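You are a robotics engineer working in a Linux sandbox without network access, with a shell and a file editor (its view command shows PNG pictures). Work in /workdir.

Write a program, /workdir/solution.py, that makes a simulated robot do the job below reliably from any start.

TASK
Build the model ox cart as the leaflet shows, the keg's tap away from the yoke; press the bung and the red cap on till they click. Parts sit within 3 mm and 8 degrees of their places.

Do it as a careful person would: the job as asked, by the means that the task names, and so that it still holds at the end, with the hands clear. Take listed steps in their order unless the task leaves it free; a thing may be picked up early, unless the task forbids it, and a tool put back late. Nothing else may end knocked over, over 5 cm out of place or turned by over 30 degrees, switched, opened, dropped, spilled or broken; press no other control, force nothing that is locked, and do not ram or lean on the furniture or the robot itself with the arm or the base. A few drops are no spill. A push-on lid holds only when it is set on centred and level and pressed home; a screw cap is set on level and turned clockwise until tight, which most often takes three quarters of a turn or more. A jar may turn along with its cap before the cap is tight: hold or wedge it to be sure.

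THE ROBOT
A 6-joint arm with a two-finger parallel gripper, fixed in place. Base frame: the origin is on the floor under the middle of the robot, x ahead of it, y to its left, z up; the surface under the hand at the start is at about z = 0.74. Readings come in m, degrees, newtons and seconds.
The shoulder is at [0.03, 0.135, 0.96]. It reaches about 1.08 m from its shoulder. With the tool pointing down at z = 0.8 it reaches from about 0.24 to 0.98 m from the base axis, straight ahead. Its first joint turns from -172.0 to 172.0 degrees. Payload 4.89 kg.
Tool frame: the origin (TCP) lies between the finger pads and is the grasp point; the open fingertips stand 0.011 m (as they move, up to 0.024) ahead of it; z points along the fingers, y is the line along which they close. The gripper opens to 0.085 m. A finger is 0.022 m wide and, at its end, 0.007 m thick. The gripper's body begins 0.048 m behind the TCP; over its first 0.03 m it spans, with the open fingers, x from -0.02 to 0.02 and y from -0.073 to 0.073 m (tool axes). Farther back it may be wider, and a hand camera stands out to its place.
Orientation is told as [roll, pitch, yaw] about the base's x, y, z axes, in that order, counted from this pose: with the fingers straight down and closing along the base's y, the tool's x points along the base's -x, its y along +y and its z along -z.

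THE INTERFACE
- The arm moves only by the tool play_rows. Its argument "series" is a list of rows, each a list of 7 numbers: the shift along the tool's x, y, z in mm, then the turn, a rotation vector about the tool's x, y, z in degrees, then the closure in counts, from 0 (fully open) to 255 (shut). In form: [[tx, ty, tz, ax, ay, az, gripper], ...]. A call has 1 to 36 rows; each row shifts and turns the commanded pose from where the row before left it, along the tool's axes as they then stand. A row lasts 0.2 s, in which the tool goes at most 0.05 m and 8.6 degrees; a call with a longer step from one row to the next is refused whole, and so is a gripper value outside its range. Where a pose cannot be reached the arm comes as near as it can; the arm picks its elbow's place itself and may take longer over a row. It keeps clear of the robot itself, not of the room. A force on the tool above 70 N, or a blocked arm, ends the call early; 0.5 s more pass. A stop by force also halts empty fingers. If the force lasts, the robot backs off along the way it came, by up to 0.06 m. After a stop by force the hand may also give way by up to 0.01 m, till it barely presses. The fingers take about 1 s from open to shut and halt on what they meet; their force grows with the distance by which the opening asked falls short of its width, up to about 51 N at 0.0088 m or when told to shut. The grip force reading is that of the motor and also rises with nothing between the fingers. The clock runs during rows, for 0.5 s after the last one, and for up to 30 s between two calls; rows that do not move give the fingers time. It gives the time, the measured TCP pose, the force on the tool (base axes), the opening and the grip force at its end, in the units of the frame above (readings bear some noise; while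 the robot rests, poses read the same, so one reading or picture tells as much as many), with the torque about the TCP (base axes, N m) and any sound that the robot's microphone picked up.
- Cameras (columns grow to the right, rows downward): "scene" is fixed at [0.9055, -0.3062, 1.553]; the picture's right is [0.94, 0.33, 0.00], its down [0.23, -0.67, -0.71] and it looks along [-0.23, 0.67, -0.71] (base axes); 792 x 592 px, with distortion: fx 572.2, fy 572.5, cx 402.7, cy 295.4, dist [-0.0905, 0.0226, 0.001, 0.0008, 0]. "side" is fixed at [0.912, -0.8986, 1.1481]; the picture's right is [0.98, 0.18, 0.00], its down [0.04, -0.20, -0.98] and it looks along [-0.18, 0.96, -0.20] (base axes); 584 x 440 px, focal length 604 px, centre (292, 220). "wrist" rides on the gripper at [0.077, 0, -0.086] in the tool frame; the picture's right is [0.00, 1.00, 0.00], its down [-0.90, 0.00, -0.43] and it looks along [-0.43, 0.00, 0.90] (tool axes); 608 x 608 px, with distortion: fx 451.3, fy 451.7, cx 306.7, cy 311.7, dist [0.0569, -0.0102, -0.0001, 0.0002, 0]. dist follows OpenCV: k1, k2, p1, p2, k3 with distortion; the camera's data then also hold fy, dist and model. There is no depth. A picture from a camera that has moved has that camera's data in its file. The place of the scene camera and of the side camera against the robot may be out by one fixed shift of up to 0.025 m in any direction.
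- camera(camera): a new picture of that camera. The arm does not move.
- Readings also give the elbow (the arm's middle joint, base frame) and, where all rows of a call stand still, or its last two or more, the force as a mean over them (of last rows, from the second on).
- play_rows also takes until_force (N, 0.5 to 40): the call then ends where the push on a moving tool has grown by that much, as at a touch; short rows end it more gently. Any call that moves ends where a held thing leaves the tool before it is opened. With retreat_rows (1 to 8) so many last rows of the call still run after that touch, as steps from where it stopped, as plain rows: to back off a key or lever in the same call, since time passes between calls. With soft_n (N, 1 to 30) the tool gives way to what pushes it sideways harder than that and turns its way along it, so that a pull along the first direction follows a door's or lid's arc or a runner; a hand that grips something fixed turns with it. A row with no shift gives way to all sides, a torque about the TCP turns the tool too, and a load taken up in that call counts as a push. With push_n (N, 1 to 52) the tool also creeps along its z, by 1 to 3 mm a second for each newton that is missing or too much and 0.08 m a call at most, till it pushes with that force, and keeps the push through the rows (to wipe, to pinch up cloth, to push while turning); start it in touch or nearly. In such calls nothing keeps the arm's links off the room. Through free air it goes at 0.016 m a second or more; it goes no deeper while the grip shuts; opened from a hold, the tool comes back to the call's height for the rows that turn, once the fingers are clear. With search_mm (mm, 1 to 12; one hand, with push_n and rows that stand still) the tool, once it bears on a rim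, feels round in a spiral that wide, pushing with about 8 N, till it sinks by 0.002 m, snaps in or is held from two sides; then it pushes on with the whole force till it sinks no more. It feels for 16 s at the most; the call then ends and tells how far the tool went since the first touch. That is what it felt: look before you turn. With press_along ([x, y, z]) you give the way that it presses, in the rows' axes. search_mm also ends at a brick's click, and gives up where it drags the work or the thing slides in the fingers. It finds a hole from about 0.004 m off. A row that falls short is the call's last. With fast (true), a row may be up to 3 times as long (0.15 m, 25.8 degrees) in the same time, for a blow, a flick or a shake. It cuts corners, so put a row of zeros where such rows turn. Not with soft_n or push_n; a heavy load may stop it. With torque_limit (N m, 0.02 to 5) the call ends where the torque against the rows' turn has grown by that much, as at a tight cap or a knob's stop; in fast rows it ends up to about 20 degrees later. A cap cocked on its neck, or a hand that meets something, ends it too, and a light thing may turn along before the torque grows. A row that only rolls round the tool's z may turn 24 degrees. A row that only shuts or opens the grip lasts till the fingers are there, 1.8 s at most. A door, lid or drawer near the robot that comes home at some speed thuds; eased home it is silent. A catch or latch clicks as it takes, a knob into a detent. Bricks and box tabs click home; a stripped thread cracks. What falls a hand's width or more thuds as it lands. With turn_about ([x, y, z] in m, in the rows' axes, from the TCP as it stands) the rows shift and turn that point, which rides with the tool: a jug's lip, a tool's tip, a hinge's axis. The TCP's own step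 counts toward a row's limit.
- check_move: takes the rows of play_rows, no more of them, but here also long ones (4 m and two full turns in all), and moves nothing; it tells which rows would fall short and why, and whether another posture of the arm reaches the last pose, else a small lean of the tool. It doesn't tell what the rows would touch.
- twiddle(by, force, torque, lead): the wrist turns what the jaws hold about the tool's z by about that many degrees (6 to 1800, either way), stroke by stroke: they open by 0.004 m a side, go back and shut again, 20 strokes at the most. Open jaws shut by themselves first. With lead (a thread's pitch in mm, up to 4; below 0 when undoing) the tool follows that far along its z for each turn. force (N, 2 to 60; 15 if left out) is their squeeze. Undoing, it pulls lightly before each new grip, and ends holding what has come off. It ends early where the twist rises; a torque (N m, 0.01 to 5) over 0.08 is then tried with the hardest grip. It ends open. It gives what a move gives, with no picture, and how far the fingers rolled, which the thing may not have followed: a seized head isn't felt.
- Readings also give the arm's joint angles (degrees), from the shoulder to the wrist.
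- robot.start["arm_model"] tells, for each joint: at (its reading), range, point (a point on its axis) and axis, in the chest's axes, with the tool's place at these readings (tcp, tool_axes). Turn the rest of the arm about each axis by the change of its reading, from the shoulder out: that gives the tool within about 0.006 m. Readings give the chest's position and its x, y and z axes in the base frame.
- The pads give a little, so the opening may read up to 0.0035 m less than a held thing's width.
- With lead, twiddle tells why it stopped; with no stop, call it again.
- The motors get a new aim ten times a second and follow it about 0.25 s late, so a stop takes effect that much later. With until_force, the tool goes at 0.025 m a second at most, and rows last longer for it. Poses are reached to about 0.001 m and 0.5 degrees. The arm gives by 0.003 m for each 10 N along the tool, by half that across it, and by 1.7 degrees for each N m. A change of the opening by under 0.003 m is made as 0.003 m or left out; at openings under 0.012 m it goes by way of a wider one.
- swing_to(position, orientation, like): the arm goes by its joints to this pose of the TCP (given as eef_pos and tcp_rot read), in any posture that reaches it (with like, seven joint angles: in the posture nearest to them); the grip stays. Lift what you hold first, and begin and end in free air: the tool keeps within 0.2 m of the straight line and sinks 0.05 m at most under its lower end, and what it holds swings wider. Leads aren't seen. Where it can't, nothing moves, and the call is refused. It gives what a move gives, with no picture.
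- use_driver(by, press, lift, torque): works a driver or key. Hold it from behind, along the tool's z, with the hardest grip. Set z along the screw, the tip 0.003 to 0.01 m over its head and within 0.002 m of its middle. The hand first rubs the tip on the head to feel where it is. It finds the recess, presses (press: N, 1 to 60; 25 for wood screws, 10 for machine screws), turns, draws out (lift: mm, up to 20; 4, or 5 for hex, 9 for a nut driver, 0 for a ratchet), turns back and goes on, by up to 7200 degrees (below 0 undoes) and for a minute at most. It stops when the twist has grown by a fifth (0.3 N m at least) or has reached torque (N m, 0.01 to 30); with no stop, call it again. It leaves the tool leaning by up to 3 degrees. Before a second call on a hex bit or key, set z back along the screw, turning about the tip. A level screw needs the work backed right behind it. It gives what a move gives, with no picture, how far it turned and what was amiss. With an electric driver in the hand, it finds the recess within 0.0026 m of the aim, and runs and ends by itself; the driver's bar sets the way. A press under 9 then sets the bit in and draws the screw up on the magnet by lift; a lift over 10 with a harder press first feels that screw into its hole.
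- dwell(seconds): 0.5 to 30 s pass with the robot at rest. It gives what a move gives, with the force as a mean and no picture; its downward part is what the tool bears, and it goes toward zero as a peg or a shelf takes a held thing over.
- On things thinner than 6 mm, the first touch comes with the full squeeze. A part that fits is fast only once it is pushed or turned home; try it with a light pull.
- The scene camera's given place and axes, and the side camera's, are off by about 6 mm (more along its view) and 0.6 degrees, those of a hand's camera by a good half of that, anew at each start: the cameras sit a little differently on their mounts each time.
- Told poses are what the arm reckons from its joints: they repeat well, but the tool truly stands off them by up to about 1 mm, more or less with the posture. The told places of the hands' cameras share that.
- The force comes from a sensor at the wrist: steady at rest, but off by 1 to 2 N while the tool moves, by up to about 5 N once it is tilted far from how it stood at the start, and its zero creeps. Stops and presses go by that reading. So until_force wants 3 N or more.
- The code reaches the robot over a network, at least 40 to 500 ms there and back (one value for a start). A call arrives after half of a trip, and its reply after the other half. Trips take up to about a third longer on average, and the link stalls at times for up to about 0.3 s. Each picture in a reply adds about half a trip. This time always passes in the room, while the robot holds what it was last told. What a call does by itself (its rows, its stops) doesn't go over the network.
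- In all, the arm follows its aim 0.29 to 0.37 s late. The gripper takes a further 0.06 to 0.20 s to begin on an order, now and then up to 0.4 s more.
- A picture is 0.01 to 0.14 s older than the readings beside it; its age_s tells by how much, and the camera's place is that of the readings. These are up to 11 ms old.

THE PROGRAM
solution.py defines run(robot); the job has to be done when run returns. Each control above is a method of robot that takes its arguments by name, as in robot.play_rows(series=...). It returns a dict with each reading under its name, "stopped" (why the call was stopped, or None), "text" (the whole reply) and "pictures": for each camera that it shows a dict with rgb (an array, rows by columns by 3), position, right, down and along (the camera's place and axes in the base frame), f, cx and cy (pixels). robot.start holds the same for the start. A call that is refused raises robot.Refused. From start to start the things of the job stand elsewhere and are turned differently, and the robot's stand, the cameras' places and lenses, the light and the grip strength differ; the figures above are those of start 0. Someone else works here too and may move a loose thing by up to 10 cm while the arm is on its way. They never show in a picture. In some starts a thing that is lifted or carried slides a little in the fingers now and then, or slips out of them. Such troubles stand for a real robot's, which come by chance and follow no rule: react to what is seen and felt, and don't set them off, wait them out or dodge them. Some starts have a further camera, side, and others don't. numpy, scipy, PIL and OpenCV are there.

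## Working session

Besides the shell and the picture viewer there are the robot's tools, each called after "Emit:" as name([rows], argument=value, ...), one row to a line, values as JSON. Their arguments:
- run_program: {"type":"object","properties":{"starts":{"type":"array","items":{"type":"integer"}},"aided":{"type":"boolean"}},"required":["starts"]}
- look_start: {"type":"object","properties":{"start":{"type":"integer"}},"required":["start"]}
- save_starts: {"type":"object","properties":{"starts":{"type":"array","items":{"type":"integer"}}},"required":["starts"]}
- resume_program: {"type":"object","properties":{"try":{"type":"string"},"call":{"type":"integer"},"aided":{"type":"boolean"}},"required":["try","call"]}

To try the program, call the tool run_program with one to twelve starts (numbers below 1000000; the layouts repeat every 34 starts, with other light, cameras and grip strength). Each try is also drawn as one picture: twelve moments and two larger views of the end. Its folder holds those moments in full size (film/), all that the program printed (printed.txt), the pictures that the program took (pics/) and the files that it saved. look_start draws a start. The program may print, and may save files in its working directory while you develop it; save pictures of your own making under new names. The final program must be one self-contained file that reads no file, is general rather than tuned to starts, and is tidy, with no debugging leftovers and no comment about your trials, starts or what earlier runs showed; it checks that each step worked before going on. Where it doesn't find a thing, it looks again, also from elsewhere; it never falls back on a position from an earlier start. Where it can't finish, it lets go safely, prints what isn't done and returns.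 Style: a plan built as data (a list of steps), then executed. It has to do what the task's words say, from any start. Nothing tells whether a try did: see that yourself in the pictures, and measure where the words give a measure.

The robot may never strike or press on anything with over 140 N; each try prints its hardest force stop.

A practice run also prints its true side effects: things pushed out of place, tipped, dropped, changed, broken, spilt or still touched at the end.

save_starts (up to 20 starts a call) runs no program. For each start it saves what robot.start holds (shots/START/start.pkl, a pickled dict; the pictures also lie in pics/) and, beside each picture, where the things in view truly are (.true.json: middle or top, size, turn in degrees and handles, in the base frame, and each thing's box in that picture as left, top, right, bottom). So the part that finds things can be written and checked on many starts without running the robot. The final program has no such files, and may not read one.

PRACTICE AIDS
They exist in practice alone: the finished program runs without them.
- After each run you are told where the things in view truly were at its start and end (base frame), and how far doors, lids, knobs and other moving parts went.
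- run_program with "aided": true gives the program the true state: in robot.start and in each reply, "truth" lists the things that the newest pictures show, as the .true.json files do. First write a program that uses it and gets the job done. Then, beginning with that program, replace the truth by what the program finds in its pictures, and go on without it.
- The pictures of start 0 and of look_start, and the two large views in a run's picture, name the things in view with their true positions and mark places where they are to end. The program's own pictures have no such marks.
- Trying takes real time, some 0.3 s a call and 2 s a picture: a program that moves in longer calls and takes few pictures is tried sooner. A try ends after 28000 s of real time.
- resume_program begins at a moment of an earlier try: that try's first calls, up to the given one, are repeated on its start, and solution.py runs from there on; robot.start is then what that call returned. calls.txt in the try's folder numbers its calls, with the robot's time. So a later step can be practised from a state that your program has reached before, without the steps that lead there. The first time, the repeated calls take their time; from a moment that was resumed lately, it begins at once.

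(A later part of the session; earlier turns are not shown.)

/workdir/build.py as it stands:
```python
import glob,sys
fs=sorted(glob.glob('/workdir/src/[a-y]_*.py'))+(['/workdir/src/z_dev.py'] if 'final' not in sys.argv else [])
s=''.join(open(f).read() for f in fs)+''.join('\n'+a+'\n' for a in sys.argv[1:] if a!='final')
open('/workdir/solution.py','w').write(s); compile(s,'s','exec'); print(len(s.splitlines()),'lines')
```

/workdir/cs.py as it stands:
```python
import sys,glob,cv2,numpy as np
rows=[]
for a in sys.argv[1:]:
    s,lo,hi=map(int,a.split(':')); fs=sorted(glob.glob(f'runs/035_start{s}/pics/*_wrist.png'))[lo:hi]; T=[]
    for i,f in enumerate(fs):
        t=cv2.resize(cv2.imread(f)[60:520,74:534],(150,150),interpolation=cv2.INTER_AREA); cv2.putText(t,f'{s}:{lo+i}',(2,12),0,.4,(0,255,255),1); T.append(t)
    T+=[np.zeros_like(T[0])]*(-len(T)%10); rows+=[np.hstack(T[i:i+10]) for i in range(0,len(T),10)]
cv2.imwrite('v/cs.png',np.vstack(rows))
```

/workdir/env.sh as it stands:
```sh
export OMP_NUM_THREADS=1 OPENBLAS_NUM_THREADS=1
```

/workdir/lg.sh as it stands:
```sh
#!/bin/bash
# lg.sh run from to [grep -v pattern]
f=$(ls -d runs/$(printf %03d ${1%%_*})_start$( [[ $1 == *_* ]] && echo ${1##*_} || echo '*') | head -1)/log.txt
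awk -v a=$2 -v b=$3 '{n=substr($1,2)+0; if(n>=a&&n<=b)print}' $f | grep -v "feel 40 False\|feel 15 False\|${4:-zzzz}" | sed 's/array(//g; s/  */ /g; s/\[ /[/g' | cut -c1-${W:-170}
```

View /workdir/v/cs.png

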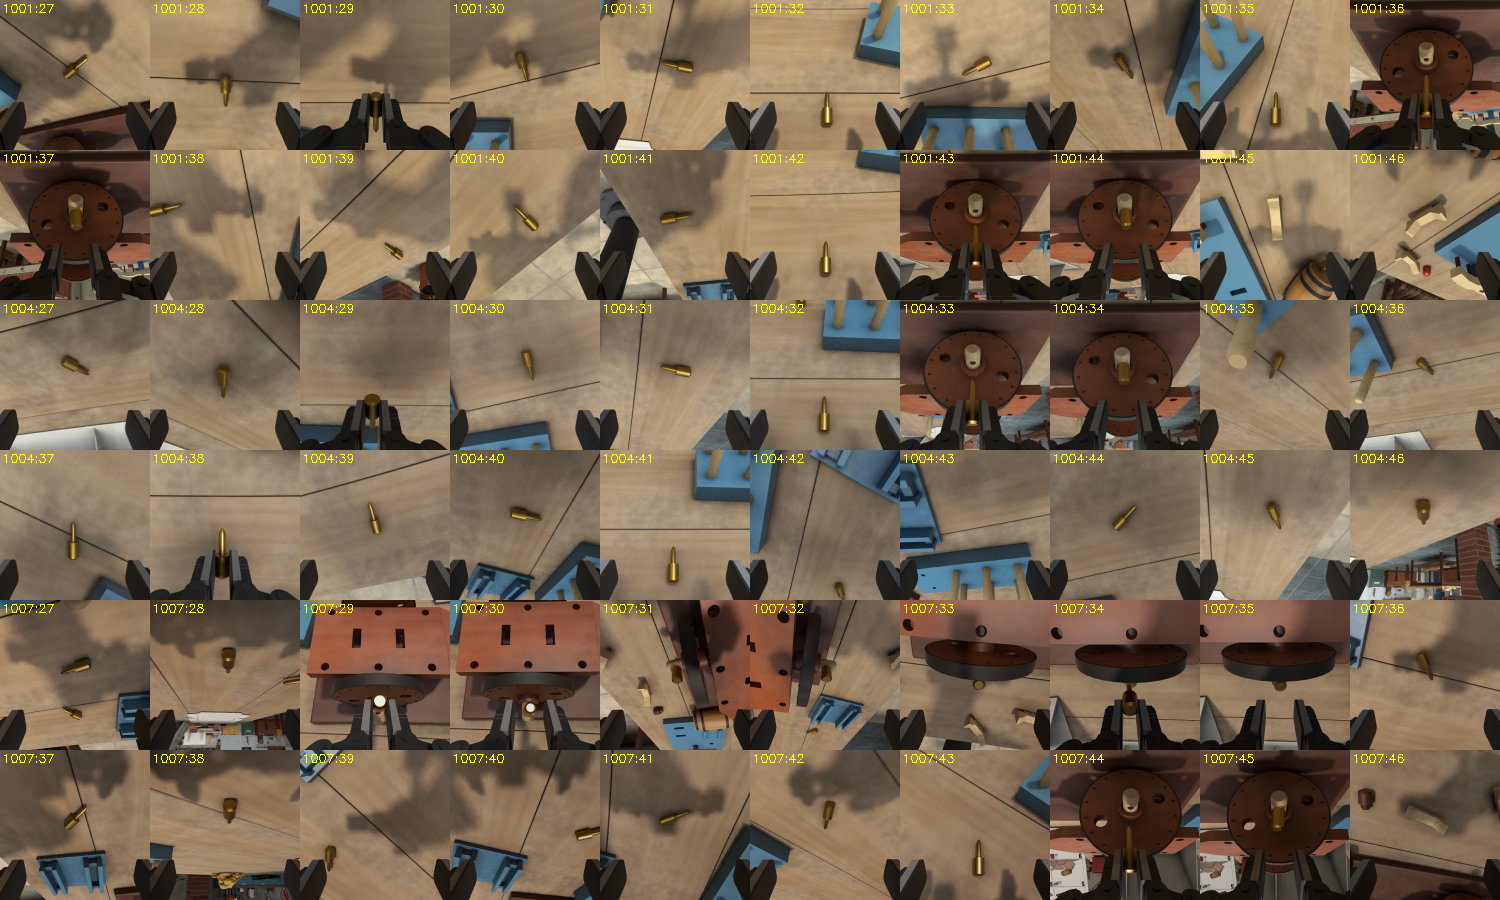

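Emit:
run_program(starts=[1010,1011,1012,1013,1014,1015,1016,1017,1018,1019], aided=false)

```text
start 1010: the program ran to its end; ended at 1116 s after 440 calls; force stops 0; side effects: none; picture: runs/036_start1010/film.png
truly, at the start (base frame, m): cart frame middle [0.668, 0.431, 0.803], turned -50.0 degrees; cart wheel middle [0.345, 0.486, 0.805], turned -44.0 degrees; linchpin middle [0.473, 0.601, 0.746], turned -63.0 degrees; cart wheel middle [0.398, 0.54, 0.805], turned -44.0 degrees; linchpin middle [0.301, 0.696, 0.746], turned 106.0 degrees; stake middle [0.484, 0.832, 0.799], turned -63.0 degrees; stake middle [0.507, 0.788, 0.799], turned -63.0 degrees; stake middle [0.53, 0.743, 0.799], turned -63.0 degrees; stake middle [0.44, 0.81, 0.799], turned -63.0 degrees; stake middle [0.463, 0.765, 0.799], turned -63.0 degrees; stake middle [0.486, 0.721, 0.799], turned -63.0 degrees; keg saddle middle [0.743, 0.197, 0.756], turned 158.0 degrees; keg saddle middle [0.742, 0.116, 0.756], turned 38.0 degrees; little keg middle [0.936, 0.319, 0.788], turned 117.0 degrees; yoke middle [1.006, 0.157, 0.788], turned -49.0 degrees; bung middle [0.807, 0.508, 0.749], turned -56.0 degrees
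truly, at the end (base frame, m): cart frame middle [0.668, 0.431, 0.803], turned -50.0 degrees; cart wheel middle [0.588, 0.422, 0.817], turned -50.0 degrees; linchpin middle [0.708, 0.524, 0.825], turned -34.0 degrees; cart wheel middle [0.69, 0.509, 0.817], turned -50.0 degrees; linchpin middle [0.569, 0.405, 0.825], turned 131.0 degrees; stake middle [0.567, 0.487, 0.875], turned 40.0 degrees; stake middle [0.629, 0.54, 0.875], turned -155.0 degrees; stake middle [0.711, 0.443, 0.875], turned -34.0 degrees; stake middle [0.608, 0.438, 0.875], turned 25.0 degrees; stake middle [0.649, 0.39, 0.875], turned -34.0 degrees; stake middle [0.67, 0.492, 0.875], turned 41.0 degrees; keg saddle middle [0.656, 0.444, 0.849], turned -50.0 degrees; keg saddle middle [0.621, 0.486, 0.849], turned 130.0 degrees; little keg middle [0.632, 0.474, 0.88], turned -50.0 degrees; yoke middle [0.755, 0.328, 0.84], turned -50.0 degrees; bung middle [0.64, 0.465, 0.913], turned -21.0 degrees
fit saddle: the arm was stopped on its way
The ox cart is built.

start 1011: the program ran to its end; ended at 2072 s after 843 calls; force stops 0; side effects: none; picture: runs/036_start1011/film.png
truly, at the start (base frame, m): cart frame middle [0.577, 0.522, 0.803], turned -48.0 degrees; cart wheel middle [0.296, 0.608, 0.805], turned -45.0 degrees; linchpin middle [0.418, 0.433, 0.746], turned -162.0 degrees; cart wheel middle [0.349, 0.662, 0.805], turned -45.0 degrees; linchpin middle [0.591, 0.707, 0.746], turned 31.0 degrees; stake middle [0.376, 0.87, 0.799], turned -8.0 degrees; stake middle [0.426, 0.864, 0.799], turned -8.0 degrees; stake middle [0.475, 0.857, 0.799], turned -8.0 degrees; stake middle [0.369, 0.821, 0.799], turned -8.0 degrees; stake middle [0.419, 0.814,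 0.799], turned -8.0 degrees; stake middle [0.469, 0.808, 0.799], turned -8.0 degrees; keg saddle middle [0.877, 0.414, 0.756], turned 74.0 degrees; keg saddle middle [0.64, 0.209, 0.756], turned 143.0 degrees; little keg middle [0.798, 0.376, 0.787], turned -45.0 degrees; yoke middle [0.866, 0.237, 0.788], turned -45.0 degrees; bung middle [0.616, 0.272, 0.749], turned -59.0 degrees
truly, at the end (base frame, m): cart frame middle [0.577, 0.522, 0.803], turned -48.0 degrees; cart wheel middle [0.497, 0.511, 0.817], turned -48.0 degrees; linchpin middle [0.48, 0.494, 0.825], turned 163.0 degrees; cart wheel middle [0.597, 0.6, 0.817], turned -48.0 degrees; linchpin middle [0.615, 0.616, 0.825], turned 121.0 degrees; stake middle [0.559, 0.481, 0.875], turned 101.0 degrees; stake middle [0.517, 0.528, 0.875], turned -19.0 degrees; stake middle [0.621, 0.536, 0.875], turned -48.0 degrees; stake middle [0.475, 0.576, 0.875], turned -33.0 degrees; stake middle [0.579, 0.583, 0.875], turned 63.0 degrees; stake middle [0.536, 0.631, 0.875], turned 42.0 degrees; keg saddle middle [0.529, 0.577, 0.849], turned -48.0 degrees; keg saddle middle [0.567, 0.535, 0.849], turned 132.0 degrees; little keg middle [0.54, 0.565, 0.88], turned -48.0 degrees; yoke middle [0.667, 0.421, 0.84], turned -48.0 degrees; bung middle [0.548, 0.557, 0.921], turned 147.0 degrees
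fit pin: the pin is not where it was
fit pin: the pin does not go in
press bung: the bung did not click
press bung: the bung did not click
press bung: the bung did not click
press bung: the bung did not click
The ox cart is built.

start 1012: the program ran to its end; ended at 987 s after 392 calls; force stops 0; side effects: none; picture: runs/036_start1012/film.png
truly, at the start (base frame, m): cart frame middle [0.477, 0.457, 0.803], turned -52.0 degrees; cart wheel middle [0.189, 0.535, 0.805], turned -43.0 degrees; linchpin middle [0.112, 0.669, 0.746], turned 59.0 degrees; cart wheel middle [0.241, 0.591, 0.805], turned -43.0 degrees; linchpin middle [0.073, 0.6, 0.746], turned 126.0 degrees; stake middle [0.24, 0.802, 0.799], turned -39.0 degrees; stake middle [0.279, 0.771, 0.799], turned -39.0 degrees; stake middle [0.317, 0.739, 0.799], turned -39.0 degrees; stake middle [0.208, 0.763, 0.799], turned -39.0 degrees; stake middle [0.247, 0.732, 0.799], turned -39.0 degrees; stake middle [0.286, 0.701, 0.799], turned -39.0 degrees; keg saddle middle [0.831, 0.235, 0.756], turned 20.0 degrees; keg saddle middle [0.691, 0.388, 0.756], turned -47.0 degrees; little keg middle [0.502, 0.156, 0.768], turned 55.0 degrees; yoke middle [0.76, 0.131, 0.788], turned -45.0 degrees; bung middle [0.601, 0.127, 0.749], turned 101.0 degrees
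truly, at the end (base frame, m): cart frame middle [0.477, 0.457, 0.803], turned -52.0 degrees; cart wheel middle [0.396, 0.45, 0.817], turned -52.0 degrees; linchpin middle [0.521, 0.549, 0.825], turned -96.0 degrees; cart wheel middle [0.502, 0.534, 0.817], turned -52.0 degrees; linchpin middle [0.378, 0.435, 0.825], turned 98.0 degrees; stake middle [0.457, 0.417, 0.875], turned -52.0 degrees; stake middle [0.378, 0.516, 0.875], turned -51.0 degrees; stake middle [0.481, 0.519, 0.875], turned 38.0 degrees; stake middle [0.417, 0.466, 0.875], turned 39.0 degrees; stake middle [0.521, 0.467, 0.875], turned -36.0 degrees; stake middle [0.442, 0.568, 0.875], turned -36.0 degrees; keg saddle middle [0.467, 0.471, 0.849], turned 129.0 degrees; keg saddle middle [0.432, 0.515, 0.849], turned -52.0 degrees; little keg middle [0.443, 0.502, 0.88], turned -51.0 degrees; yoke middle [0.561, 0.351, 0.84], turned 128.0 degrees; bung middle [0.45, 0.493, 0.913], turned -141.0 degrees
The ox cart is built.

start 1013: the program ran to its end; ended at 1073 s after 413 calls; force stops 0; side effects: none; picture: runs/036_start1013/film.png
truly, at the start (base frame, m): cart frame middle [0.528, 0.417, 0.803], turned 17.0 degrees; cart wheel middle [0.258, 0.528, 0.805], turned -52.0 degrees; linchpin middle [0.152, 0.598, 0.746], turned 130.0 degrees; cart wheel middle [0.318, 0.575, 0.805], turned -52.0 degrees; linchpin middle [0.346, 0.696, 0.746], turned 18.0 degrees; stake middle [0.378, 0.871, 0.799], turned -57.0 degrees; stake middle [0.405, 0.829, 0.799], turned -57.0 degrees; stake middle [0.432, 0.787, 0.799], turned -57.0 degrees; stake middle [0.336, 0.844, 0.799], turned -57.0 degrees; stake middle [0.363, 0.802, 0.799], turned -57.0 degrees; stake middle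 [0.39, 0.76, 0.799], turned -57.0 degrees; keg saddle middle [0.604, 0.127, 0.756], turned -2.0 degrees; keg saddle middle [0.848, 0.048, 0.756], turned 156.0 degrees; little keg middle [0.798, 0.305, 0.787], turned -45.0 degrees; yoke middle [0.866, 0.166, 0.788], turned -45.0 degrees; bung middle [0.917, 0.277, 0.749], turned 80.0 degrees
truly, at the end (base frame, m): cart frame middle [0.528, 0.417, 0.803], turned 17.0 degrees; cart wheel middle [0.505, 0.34, 0.817], turned 17.0 degrees; linchpin middle [0.512, 0.317, 0.825], turned -132.0 degrees; cart wheel middle [0.465, 0.468, 0.817], turned -163.0 degrees; linchpin middle [0.459, 0.491, 0.825], turned 15.0 degrees; stake middle [0.437, 0.346, 0.875], turned 92.0 degrees; stake middle [0.497, 0.365, 0.875], turned 107.0 degrees; stake middle [0.558, 0.384, 0.875], turned 33.0 degrees; stake middle [0.412, 0.424, 0.875], turned 32.0 degrees; stake middle [0.473, 0.444, 0.875], turned 107.0 degrees; stake middle [0.534, 0.462, 0.875], turned 33.0 degrees; keg saddle middle [0.512, 0.413, 0.849], turned -162.0 degrees; keg saddle middle [0.458, 0.396, 0.849], turned -163.0 degrees; little keg middle [0.474, 0.4, 0.88], turned 17.0 degrees; yoke middle [0.656, 0.458, 0.84], turned 17.0 degrees; bung middle [0.486, 0.404, 0.913], turned 93.0 degrees
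The ox cart is built.

start 1014: the program ran to its end; ended at 1033 s after 431 calls; force stops 0; side effects: none; picture: runs/036_start1014/film.png
truly, at the start (base frame, m): cart frame middle [0.488, 0.373, 0.803], turned -48.0 degrees; cart wheel middle [0.191, 0.508, 0.805], turned -74.0 degrees; linchpin middle [0.256, 0.379, 0.746], turned -160.0 degrees; cart wheel middle [0.264, 0.529, 0.805], turned -74.0 degrees; linchpin middle [0.392, 0.213, 0.746], turned 106.0 degrees; stake middle [0.412, 0.781, 0.799], turned -52.0 degrees; stake middle [0.443, 0.741, 0.799], turned -52.0 degrees; stake middle [0.474, 0.702, 0.799], turned -52.0 degrees; stake middle [0.373, 0.75, 0.799], turned -52.0 degrees; stake middle [0.403, 0.711, 0.799], turned -52.0 degrees; stake middle [0.434, 0.671, 0.799], turned -52.0 degrees; keg saddle middle [0.819, 0.001, 0.756], turned 179.0 degrees; keg saddle middle [0.62, 0.117, 0.756], turned 59.0 degrees; little keg middle [0.656, 0.187, 0.786], turned -55.0 degrees; yoke middle [0.795, 0.096, 0.788], turned -45.0 degrees; bung middle [0.82, 0.232, 0.749], turned 174.0 degrees
truly, at the end (base frame, m): cart frame middle [0.488, 0.373, 0.803], turned -48.0 degrees; cart wheel middle [0.408, 0.361, 0.817], turned 132.0 degrees; linchpin middle [0.526, 0.467, 0.825], turned -91.0 degrees; cart wheel middle [0.507, 0.451, 0.817], turned 132.0 degrees; linchpin middle [0.389, 0.345, 0.825], turned 127.0 degrees; stake middle [0.428, 0.378, 0.875], turned 42.0 degrees; stake middle [0.471, 0.331, 0.875], turned -48.0 degrees; stake middle [0.445, 0.481, 0.875], turned -18.0 degrees; stake middle [0.385, 0.426, 0.875], turned -48.0 degrees; stake middle [0.488, 0.434, 0.875], turned 42.0 degrees; stake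 middle [0.531, 0.386, 0.875], turned -33.0 degrees; keg saddle middle [0.44, 0.427, 0.849], turned -48.0 degrees; keg saddle middle [0.477, 0.385, 0.849], turned 132.0 degrees; little keg middle [0.451, 0.415, 0.88], turned -48.0 degrees; yoke middle [0.578, 0.273, 0.84], turned -48.0 degrees; bung middle [0.459, 0.406, 0.913], turned -123.0 degrees
The ox cart is built.

start 1015: the program ran to its end; ended at 1139 s after 474 calls; force stops 0; side effects: none; picture: runs/036_start1015/film.png
truly, at the start (base frame, m): cart frame middle [0.562, 0.378, 0.803], turned -45.0 degrees; cart wheel middle [0.282, 0.466, 0.805], turned -36.0 degrees; linchpin middle [0.245, 0.408, 0.746], turned 79.0 degrees; cart wheel middle [0.327, 0.528, 0.805], turned -36.0 degrees; linchpin middle [0.413, 0.307, 0.746], turned 152.0 degrees; stake middle [0.464, 0.783, 0.799], turned -71.0 degrees; stake middle [0.48, 0.735, 0.799], turned -71.0 degrees; stake middle [0.496, 0.688, 0.799], turned -71.0 degrees; stake middle [0.417, 0.767, 0.799], turned -71.0 degrees; stake middle [0.433, 0.719, 0.799], turned -71.0 degrees; stake middle [0.449, 0.672, 0.799], turned -71.0 degrees; keg saddle middle [0.676, 0.521, 0.756], turned 78.0 degrees; keg saddle middle [0.541, 0.122, 0.756], turned -110.0 degrees; little keg middle [0.75, 0.067, 0.784], turned -134.0 degrees; yoke middle [0.866, 0.095, 0.788], turned -45.0 degrees; bung middle [0.739, 0.294, 0.749], turned -177.0 degrees
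truly, at the end (base frame, m): cart frame middle [0.562, 0.378, 0.803], turned -45.0 degrees; cart wheel middle [0.483, 0.363, 0.817], turned 135.0 degrees; linchpin middle [0.467, 0.346, 0.825], turned 150.0 degrees; cart wheel middle [0.578, 0.458, 0.817], turned 135.0 degrees; linchpin middle [0.596, 0.475, 0.825], turned 10.0 degrees; stake middle [0.456, 0.426, 0.875], turned -31.0 degrees; stake middle [0.547, 0.336, 0.875], turned -46.0 degrees; stake middle [0.604, 0.395, 0.875], turned -30.0 degrees; stake middle [0.502, 0.381, 0.875], turned 44.0 degrees; stake middle [0.515, 0.485, 0.875], turned -15.0 degrees; stake middle [0.559, 0.439, 0.875], turned 45.0 degrees; keg saddle middle [0.551, 0.391, 0.849], turned 135.0 degrees; keg saddle middle [0.511, 0.431, 0.849], turned -45.0 degrees; little keg middle [0.523, 0.42, 0.88], turned -45.0 degrees; yoke middle [0.658, 0.283, 0.84], turned -45.0 degrees; bung middle [0.531, 0.411, 0.913], turned -155.0 degrees
fit saddle: the frame is not where it was
The ox cart is built.

start 1016: the program ran to its end; ended at 1168 s after 462 calls; force stops 0; side effects: none; picture: runs/036_start1016/film.png
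truly, at the start (base frame, m): cart frame middle [0.504, 0.402, 0.803], turned 152.0 degrees; cart wheel middle [0.22, 0.543, 0.805], turned -59.0 degrees; linchpin middle [0.615, 0.589, 0.746], turned -45.0 degrees; cart wheel middle [0.285, 0.582, 0.805], turned -59.0 degrees; linchpin middle [0.658, 0.63, 0.746], turned -165.0 degrees; stake middle [0.326, 0.785, 0.799], turned -49.0 degrees; stake middle [0.359, 0.748, 0.799], turned -49.0 degrees; stake middle [0.392, 0.71, 0.799], turned -49.0 degrees; stake middle [0.288, 0.752, 0.799], turned -49.0 degrees; stake middle [0.321, 0.715, 0.799], turned -49.0 degrees; stake middle [0.354, 0.677, 0.799], turned -49.0 degrees; keg saddle middle [0.898, 0.105, 0.756], turned 9.0 degrees; keg saddle middle [0.883, 0.275, 0.756], turned -141.0 degrees; little keg middle [0.762, 0.27, 0.787], turned -45.0 degrees; yoke middle [0.831, 0.131, 0.788], turned -45.0 degrees; bung middle [0.92, 0.196, 0.749], turned -48.0 degrees
truly, at the end (base frame, m): cart frame middle [0.504, 0.402, 0.803], turned 152.0 degrees; cart wheel middle [0.512, 0.321, 0.817], turned -28.0 degrees; linchpin middle [0.587, 0.462, 0.825], turned -21.0 degrees; cart wheel middle [0.575, 0.44, 0.817], turned -28.0 degrees; linchpin middle [0.501, 0.299, 0.825], turned 168.0 degrees; stake middle [0.468, 0.374, 0.875], turned 168.0 degrees; stake middle [0.581, 0.315, 0.875], turned 167.0 degrees; stake middle [0.564, 0.417, 0.875], turned -85.0 degrees; stake middle [0.524, 0.344, 0.875], turned -117.0 degrees; stake middle [0.506, 0.447, 0.875], turned 167.0 degrees; stake middle [0.619, 0.387, 0.875], turned 167.0 degrees; keg saddle middle [0.519, 0.394, 0.849], turned 152.0 degrees; keg saddle middle [0.569, 0.368, 0.849], turned 152.0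 degrees; little keg middle [0.555, 0.376, 0.88], turned 152.0 degrees; yoke middle [0.385, 0.465, 0.84], turned 152.0 degrees; bung middle [0.545, 0.381, 0.913], turned -98.0 degrees
The ox cart is built.

start 1017: the program ran to its end; ended at 1172 s after 464 calls; force stops 0; side effects: none; picture: runs/036_start1017/film.png
truly, at the start (base frame, m): cart frame middle [0.65, 0.424, 0.803], turned -45.0 degrees; cart wheel middle [0.394, 0.51, 0.805], turned -15.0 degrees; linchpin middle [0.648, 0.648, 0.746], turned 51.0 degrees; cart wheel middle [0.415, 0.583, 0.805], turned -15.0 degrees; linchpin middle [0.566, 0.292, 0.746], turned -10.0 degrees; stake middle [0.428, 0.81, 0.799], turned -48.0 degrees; stake middle [0.461, 0.773, 0.799], turned -48.0 degrees; stake middle [0.495, 0.736, 0.799], turned -48.0 degrees; stake middle [0.391, 0.777, 0.799], turned -48.0 degrees; stake middle [0.424, 0.74, 0.799], turned -48.0 degrees; stake middle [0.458, 0.703, 0.799], turned -48.0 degrees; keg saddle middle [0.981, 0.057, 0.756], turned -38.0 degrees; keg saddle middle [0.899, 0.409, 0.756], turned -140.0 degrees; little keg middle [0.888, 0.278, 0.787], turned -46.0 degrees; yoke middle [0.954, 0.138, 0.788], turned -46.0 degrees; bung middle [0.769, 0.116, 0.749], turned 85.0 degrees
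truly, at the end (base frame, m): cart frame middle [0.653, 0.426, 0.803], turned -45.0 degrees; cart wheel middle [0.574, 0.411, 0.817], turned -45.0 degrees; linchpin middle [0.686, 0.524, 0.825], turned -45.0 degrees; cart wheel middle [0.669, 0.505, 0.817], turned 135.0 degrees; linchpin middle [0.558, 0.394, 0.825], turned 179.0 degrees; stake middle [0.548, 0.475, 0.875], turned -29.0 degrees; stake middle [0.638, 0.384, 0.875], turned -29.0 degrees; stake middle [0.651, 0.488, 0.875], turned 46.0 degrees; stake middle [0.592, 0.429, 0.875], turned 46.0 degrees; stake middle [0.606, 0.532, 0.875], turned -15.0 degrees; stake middle [0.696, 0.442, 0.875], turned -30.0 degrees; keg saddle middle [0.602, 0.478, 0.849], turned -45.0 degrees; keg saddle middle [0.642, 0.438, 0.849], turned -45.0 degrees; little keg middle [0.614, 0.467, 0.88], turned -45.0 degrees; yoke middle [0.748, 0.331, 0.84], turned -45.0 degrees; bung middle [0.623, 0.458, 0.913], turned -135.0 degrees
fit wheel: the frame is not where it was
fit pin: the pin is not where it was
The ox cart is built.

start 1018: the program ran to its end; ended at 1277 s after 477 calls; force stops 0; side effects: none; picture: runs/036_start1018/film.png
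truly, at the start (base frame, m): cart frame middle [0.623, 0.546, 0.803], turned 43.0 degrees; cart wheel middle [0.344, 0.402, 0.805], turned -38.0 degrees; linchpin middle [0.513, 0.362, 0.746], turned -120.0 degrees; cart wheel middle [0.391, 0.462, 0.805], turned -38.0 degrees; linchpin middle [0.55, 0.749, 0.746], turned -8.0 degrees; stake middle [0.378, 0.756, 0.799], turned -51.0 degrees; stake middle [0.409, 0.718, 0.799], turned -51.0 degrees; stake middle [0.441, 0.679, 0.799], turned -51.0 degrees; stake middle [0.339, 0.725, 0.799], turned -51.0 degrees; stake middle [0.371, 0.686, 0.799], turned -51.0 degrees; stake middle [0.402, 0.647, 0.799], turned -51.0 degrees; keg saddle middle [0.459, 0.301, 0.756], turned -55.0 degrees; keg saddle middle [0.987, 0.247, 0.756], turned -168.0 degrees; little keg middle [0.753, 0.478, 0.768], turned -154.0 degrees; yoke middle [0.902, 0.131, 0.788], turned -45.0 degrees; bung middle [0.731, 0.108, 0.749], turned 114.0 degrees
truly, at the end (base frame, m): cart frame middle [0.596, 0.523, 0.803], turned 43.0 degrees; cart wheel middle [0.517, 0.541, 0.817], turned -137.0 degrees; linchpin middle [0.625, 0.425, 0.825], turned -138.0 degrees; cart wheel middle [0.609, 0.443, 0.817], turned -137.0 degrees; linchpin middle [0.501, 0.559, 0.825], turned 58.0 degrees; stake middle [0.489, 0.478, 0.875], turned 58.0 degrees; stake middle [0.591, 0.462, 0.875], turned 133.0 degrees; stake middle [0.637, 0.506, 0.875], turned 58.0 degrees; stake middle [0.544, 0.418, 0.875], turned 58.0 degrees; stake middle [0.535, 0.522, 0.875], turned 133.0 degrees; stake middle [0.582, 0.566, 0.875], turned 58.0 degrees; keg saddle middle [0.584, 0.511, 0.849], turned -137.0 degrees; keg saddle middle [0.543, 0.473, 0.849], turned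 -137.0 degrees; little keg middle [0.555, 0.483, 0.88], turned 44.0 degrees; yoke middle [0.695, 0.615, 0.84], turned 43.0 degrees; bung middle [0.563, 0.492, 0.913], turned 134.0 degrees
The ox cart is built.

start 1019: the program ran to its end; ended at 1131 s after 416 calls; force stops 0; side effects: none; picture: runs/036_start1019/film.png
truly, at the start (base frame, m): cart frame middle [0.566, 0.463, 0.803], turned -41.0 degrees; cart wheel middle [0.313, 0.592, 0.805], turned -26.0 degrees; linchpin middle [0.632, 0.644, 0.746], turned 43.0 degrees; cart wheel middle [0.346, 0.661, 0.805], turned -26.0 degrees; linchpin middle [0.435, 0.922, 0.746], turned -93.0 degrees; stake middle [0.378, 0.838, 0.799], turned -45.0 degrees; stake middle [0.414, 0.803, 0.799], turned -45.0 degrees; stake middle [0.449, 0.767, 0.799], turned -45.0 degrees; stake middle [0.343, 0.803, 0.799], turned -45.0 degrees; stake middle [0.378, 0.767, 0.799], turned -45.0 degrees; stake middle [0.414, 0.732, 0.799], turned -45.0 degrees; keg saddle middle [1.011, 0.189, 0.756], turned 86.0 degrees; keg saddle middle [0.659, 0.221, 0.756], turned -120.0 degrees; little keg middle [0.823, 0.363, 0.787], turned -39.0 degrees; yoke middle [0.906, 0.232, 0.788], turned -39.0 degrees; bung middle [0.7, 0.225, 0.749], turned -46.0 degrees
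truly, at the end (base frame, m): cart frame middle [0.566, 0.463, 0.803], turned -41.0 degrees; cart wheel middle [0.488, 0.441, 0.817], turned 139.0 degrees; linchpin middle [0.592, 0.561, 0.825], turned 5.0 degrees; cart wheel middle [0.576, 0.543, 0.817], turned 139.0 degrees; linchpin middle [0.472, 0.423, 0.825], turned 129.0 degrees; stake middle [0.457, 0.502, 0.875], turned 124.0 degrees; stake middle [0.554, 0.419, 0.875], turned -25.0 degrees; stake middle [0.559, 0.523, 0.875], turned 80.0 degrees; stake middle [0.506, 0.461, 0.875], turned 50.0 degrees; stake middle [0.51, 0.564, 0.875], turned -26.0 degrees; stake middle [0.607, 0.482, 0.875], turned -26.0 degrees; keg saddle middle [0.511, 0.51, 0.849], turned 139.0 degrees; keg saddle middle [0.553, 0.474, 0.849], turned -41.0 degrees; little keg middle [0.524, 0.5, 0.88], turned -40.0 degrees; yoke middle [0.669, 0.375, 0.84], turned -41.0 degrees; bung middle [0.533, 0.492, 0.913], turned -40.0 degrees
The ox cart is built.
```

```bash
cd /workdir && . ./env.sh && cp solution.py final_v1.py && python build.py
```

```text
2454 lines
```

Emit:
run_program(starts=[1011], aided=true)

```text
start 1011: the program ran to its end; ended at 1133 s after 462 calls; force stops 0; side effects: none; picture: runs/037_start1011/film.png
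truly, at the start (base frame, m): cart frame middle [0.577, 0.522, 0.803], turned -48.0 degrees; cart wheel middle [0.296, 0.608, 0.805], turned -45.0 degrees; linchpin middle [0.418, 0.433, 0.746], turned -162.0 degrees; cart wheel middle [0.349, 0.662, 0.805], turned -45.0 degrees; linchpin middle [0.591, 0.707, 0.746], turned 31.0 degrees; stake middle [0.376, 0.87, 0.799], turned -8.0 degrees; stake middle [0.426, 0.864, 0.799], turned -8.0 degrees; stake middle [0.475, 0.857, 0.799], turned -8.0 degrees; stake middle [0.369, 0.821, 0.799], turned -8.0 degrees; stake middle [0.419, 0.814, 0.799], turned -8.0 degrees; stake middle [0.469, 0.808, 0.799], turned -8.0 degrees; keg saddle middle [0.877, 0.414, 0.756], turned 74.0 degrees; keg saddle middle [0.64, 0.209, 0.756], turned 143.0 degrees; little keg middle [0.798, 0.376, 0.787], turned -45.0 degrees; yoke middle [0.866, 0.237, 0.788], turned -45.0 degrees; bung middle [0.616, 0.272, 0.749], turned -59.0 degrees
truly, at the end (base frame, m): cart frame middle [0.577, 0.522, 0.803], turned -48.0 degrees; cart wheel middle [0.497, 0.511, 0.817], turned 132.0 degrees; linchpin middle [0.479, 0.495, 0.825], turned 163.0 degrees; cart wheel middle [0.597, 0.6, 0.817], turned 132.0 degrees; linchpin middle [0.615, 0.616, 0.825], turned -22.0 degrees; stake middle [0.559, 0.481, 0.875], turned 26.0 degrees; stake middle [0.517, 0.528, 0.875], turned -36.0 degrees; stake middle [0.62, 0.535, 0.875], turned -48.0 degrees; stake middle [0.474, 0.576, 0.875], turned -48.0 degrees; stake middle [0.578, 0.583, 0.875], turned 42.0 degrees; stake middle [0.536, 0.631, 0.875], turned 42.0 degrees; keg saddle middle [0.528, 0.576, 0.849], turned 132.0 degrees; keg saddle middle [0.565, 0.534, 0.849], turned -48.0 degrees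; little keg middle [0.54, 0.563, 0.88], turned -48.0 degrees; yoke middle [0.667, 0.421, 0.84], turned -48.0 degrees; bung middle [0.548, 0.554, 0.913], turned -49.0 degrees
fit pin: the frame is not where it was
The ox cart is built.
```

```bash
cd /workdir && . ./env.sh && awk '$4=="camera"{n++; printf "%d:%d ", n, $1}' runs/036_start1011/calls.txt | cut -c1-1700; echo; W=150 ./lg.sh 37_1011 0 999 | grep -A14 "sits bung" | grep "bear\|snap\|sits" | head -14; sed -i 's/runs\/035_start{s}/runs\/{R}_start{s}/; s/^rows=\[\]/rows=[]; import os; R=os.environ.get("R","035")/' cs.py; R=036 python cs.py 1011:80:130; cat xb.py | head -30
```

```text
1:3 2:5 3:7 4:9 5:11 6:13 7:15 8:17 9:19 10:21 11:23 12:25 13:27 14:29 15:31 16:34 17:36 18:39 19:47 20:51 21:55 22:58 23:65 24:69 25:73 26:76 27:78 28:82 29:87 30:89 31:91 32:93 33:97 34:104 35:110 36:113 37:120 38:125 39:130 40:135 41:143 42:150 43:152 44:154 45:156 46:158 47:160 48:162 49:164 50:166 51:168 52:170 53:172 54:174 55:176 56:178 57:180 58:188 59:194 60:197 61:199 62:203 63:210 64:216 65:219 66:221 67:225 68:232 69:238 70:241 71:243 72:246 73:254 74:260 75:263 76:265 77:267 78:270 79:278 80:284 81:287 82:289 83:291 84:299 85:313 86:316 87:318 88:320 89:322 90:324 91:326 92:328 93:330 94:332 95:334 96:336 97:338 98:340 99:342 100:344 101:346 102:348 103:351 104:353 105:355 106:357 107:359 108:361 109:363 110:365 111:367 112:369 113:371 114:373 115:375 116:377 117:379 118:381 119:383 120:385 121:387 122:389 123:391 124:393 125:396 126:399 127:401 128:403 129:405 130:407 131:409 132:411 133:413 134:415 135:417 136:419 137:421 138:423 139:425 140:427 141:429 142:431 143:433 144:435 145:437 146:439 147:441 148:444 149:447 150:450 151:458 152:474 153:477 154:479 155:482 156:500 157:502 158:504 159:508 160:510 161:512 162:514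 163:516 164:519 165:537 166:539 167:541 168:545 169:547 170:549 171:551 172:553 173:555 174:557 175:559 176:561 177:563 178:565 179:567 180:569 181:571 182:573 183:576 184:578 185:580 186:583 187:601 188:604 189:606 190:610 191:612 192:615 193:617 194:619 195:622 196:640 197:642 198:644 199:648 200:650 201:652 202:654 203:656 204:659 205:677 206:679 207:682 208:684 209:686 210:688 211:691 212:694 213:702 214:708 215:711 216:718 217:724 218:727 219:729 220:732 221:740 222:746 223:749 224:756 225:762 226:765 227:772 228:778 229:781 230:789 231:7

[282 p70 652s] sits bung True 0.87 [-0.19 -0.12 7.7 ] [1.02 3.05 -0. ]
[290 p73 664s] sits bung True 0.89 [0.34 -0.14 8.27] [0.5 3.08 -0. ]
[294 p73 671s] bear [0.1 1. 12.4] [0.6 -0.3 -1.1 0.21 -0.07 -0. ] [-1.3 2. 7.7]
[295 p73 674s] bear [0.1 1. 19.4] [-0.1 0.1 -1.1 -0. -0.28 -0. ] [-0.6 1.3 15.5]
[296 p73 676s] bear [0.1 1. 26.4] [0.1 0.1 -1.9 0.14 -0.14 -0. ] [-0.5 1.2 21.6]
[297 p73 678s] TEXT None ['heard: snap'] [-0.6, 0.6, 23.6]
[297 p73 678s] bear [0.1 1. 33.4] [0. 0.2 -4.4 -0.14 -0. 0. ] [-0.6 0.6 23.6]
[309 p77 698s] sits wheel True 0.83 [0.17 -0.99 0.23] [-0.04 -0.08 -0. ]
[309 p77 699s] sits wheel True 0.83 [-0.14 -0.68 0.1 ] [-0.55 -0.04 -0. ]
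[309 p77 699s] sits pin True 0.73 [0.68 0.27 0.04] [1.32 1.14 0. ]
import sys
base=open('src/a_geo.py').read()+open('src/f_arm.py').read().replace('Kinematics(robot.start)','None')
pre='''
np.set_printoptions(precision=1, suppress=True)
def tell(robot,tag):
    tr=robot.camera(camera='wrist').get('truth') or []
    print(tag,[(t['name'][:4],np.round(1000*np.array(t['centre'])).tolist(),t.get('tilt',0)) for t in tr if t['name'] in('bung','little keg')])
def run(robot):
    arm=Arm(robot); arm.closure=255; home=shifted(arm.at,-16*Z); f0=arm.force
    def go(s,show=True):
        arm.play([shifted(home,s*Z)]*3)
        if show: print(f'{s:.1f}->{(arm.at-home)[2,3]:.1f} F{(arm.force-f0)[2]:.1f}'+('!' if arm.clicked else ''),end=' | ')
'''
open('solution.py','w').write(base+pre+''.join('    '+l+'\n' for l in sys.argv[1].split('\n')))
```

View /workdir/v/cs.png

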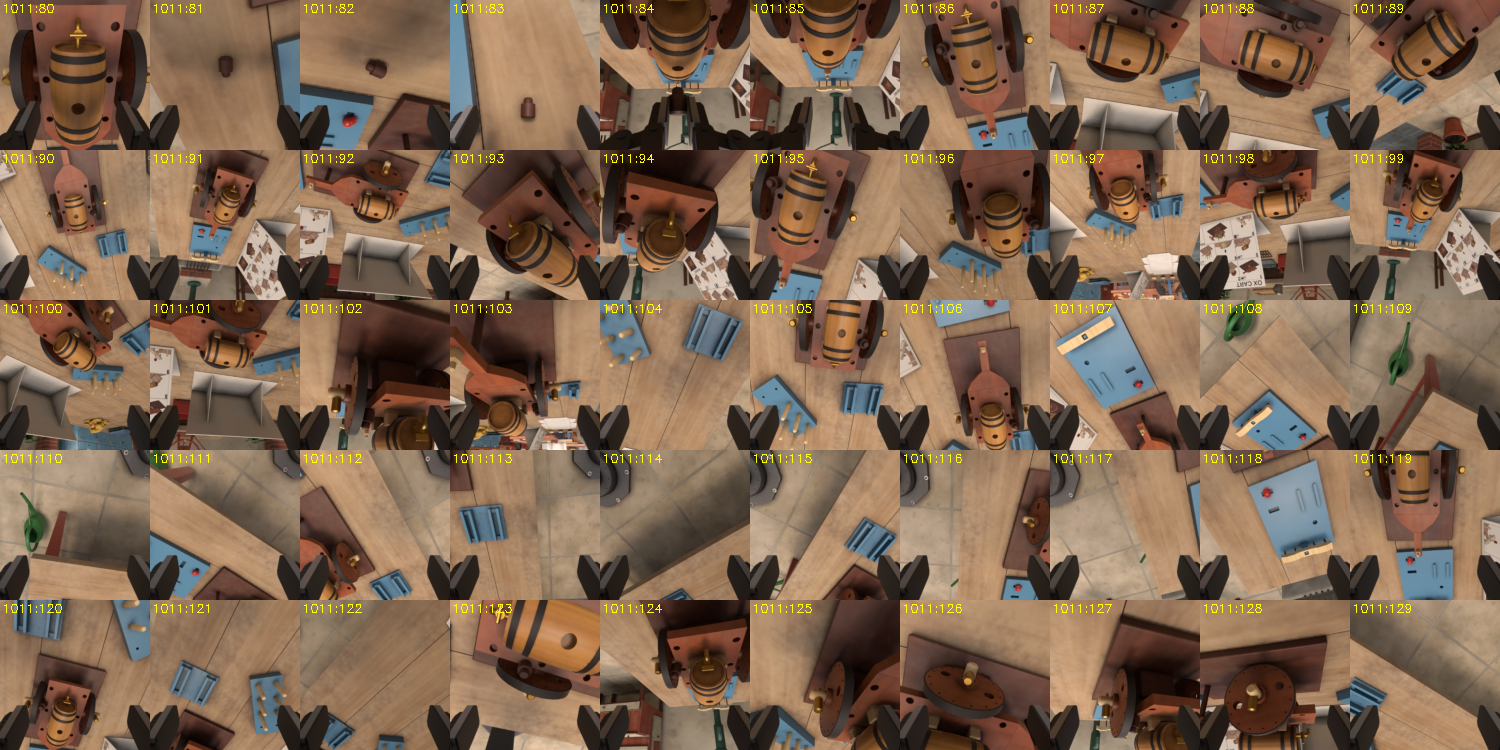

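```bash
cd /workdir && . ./env.sh && cat > cs2.py <<'E'
import sys,glob,cv2,numpy as np
run,size,cols=sys.argv[1],int(sys.argv[2]),int(sys.argv[3]); fs=sorted(glob.glob(f'runs/{run}/pics/*_wrist.png'),key=lambda f:int(f.split('/')[-1].split('_')[0])); T=[]
for a in sys.argv[4:]:
    i=int(a); im=cv2.imread(fs[i])[130:510,114:494]; im=np.uint8(255*(im/255.)**0.7)
    t=cv2.resize(im,(size,size),interpolation=cv2.INTER_AREA); cv2.putText(t,a,(2,14),0,.5,(0,255,255),1); T.append(t)
T+=[np.zeros_like(T[0])]*(-len(T)%cols); cv2.imwrite('v/cs.png',np.vstack([np.hstack(T[i:i+cols]) for i in range(0,len(T),cols)]))
E
python cs2.py 036_start1011 250 6 84 85 148 149 150 151 152 153 154 155 156 157 161 162 163 164 165 166 203 204 205 206 207 208
```

```text
(no output)
```

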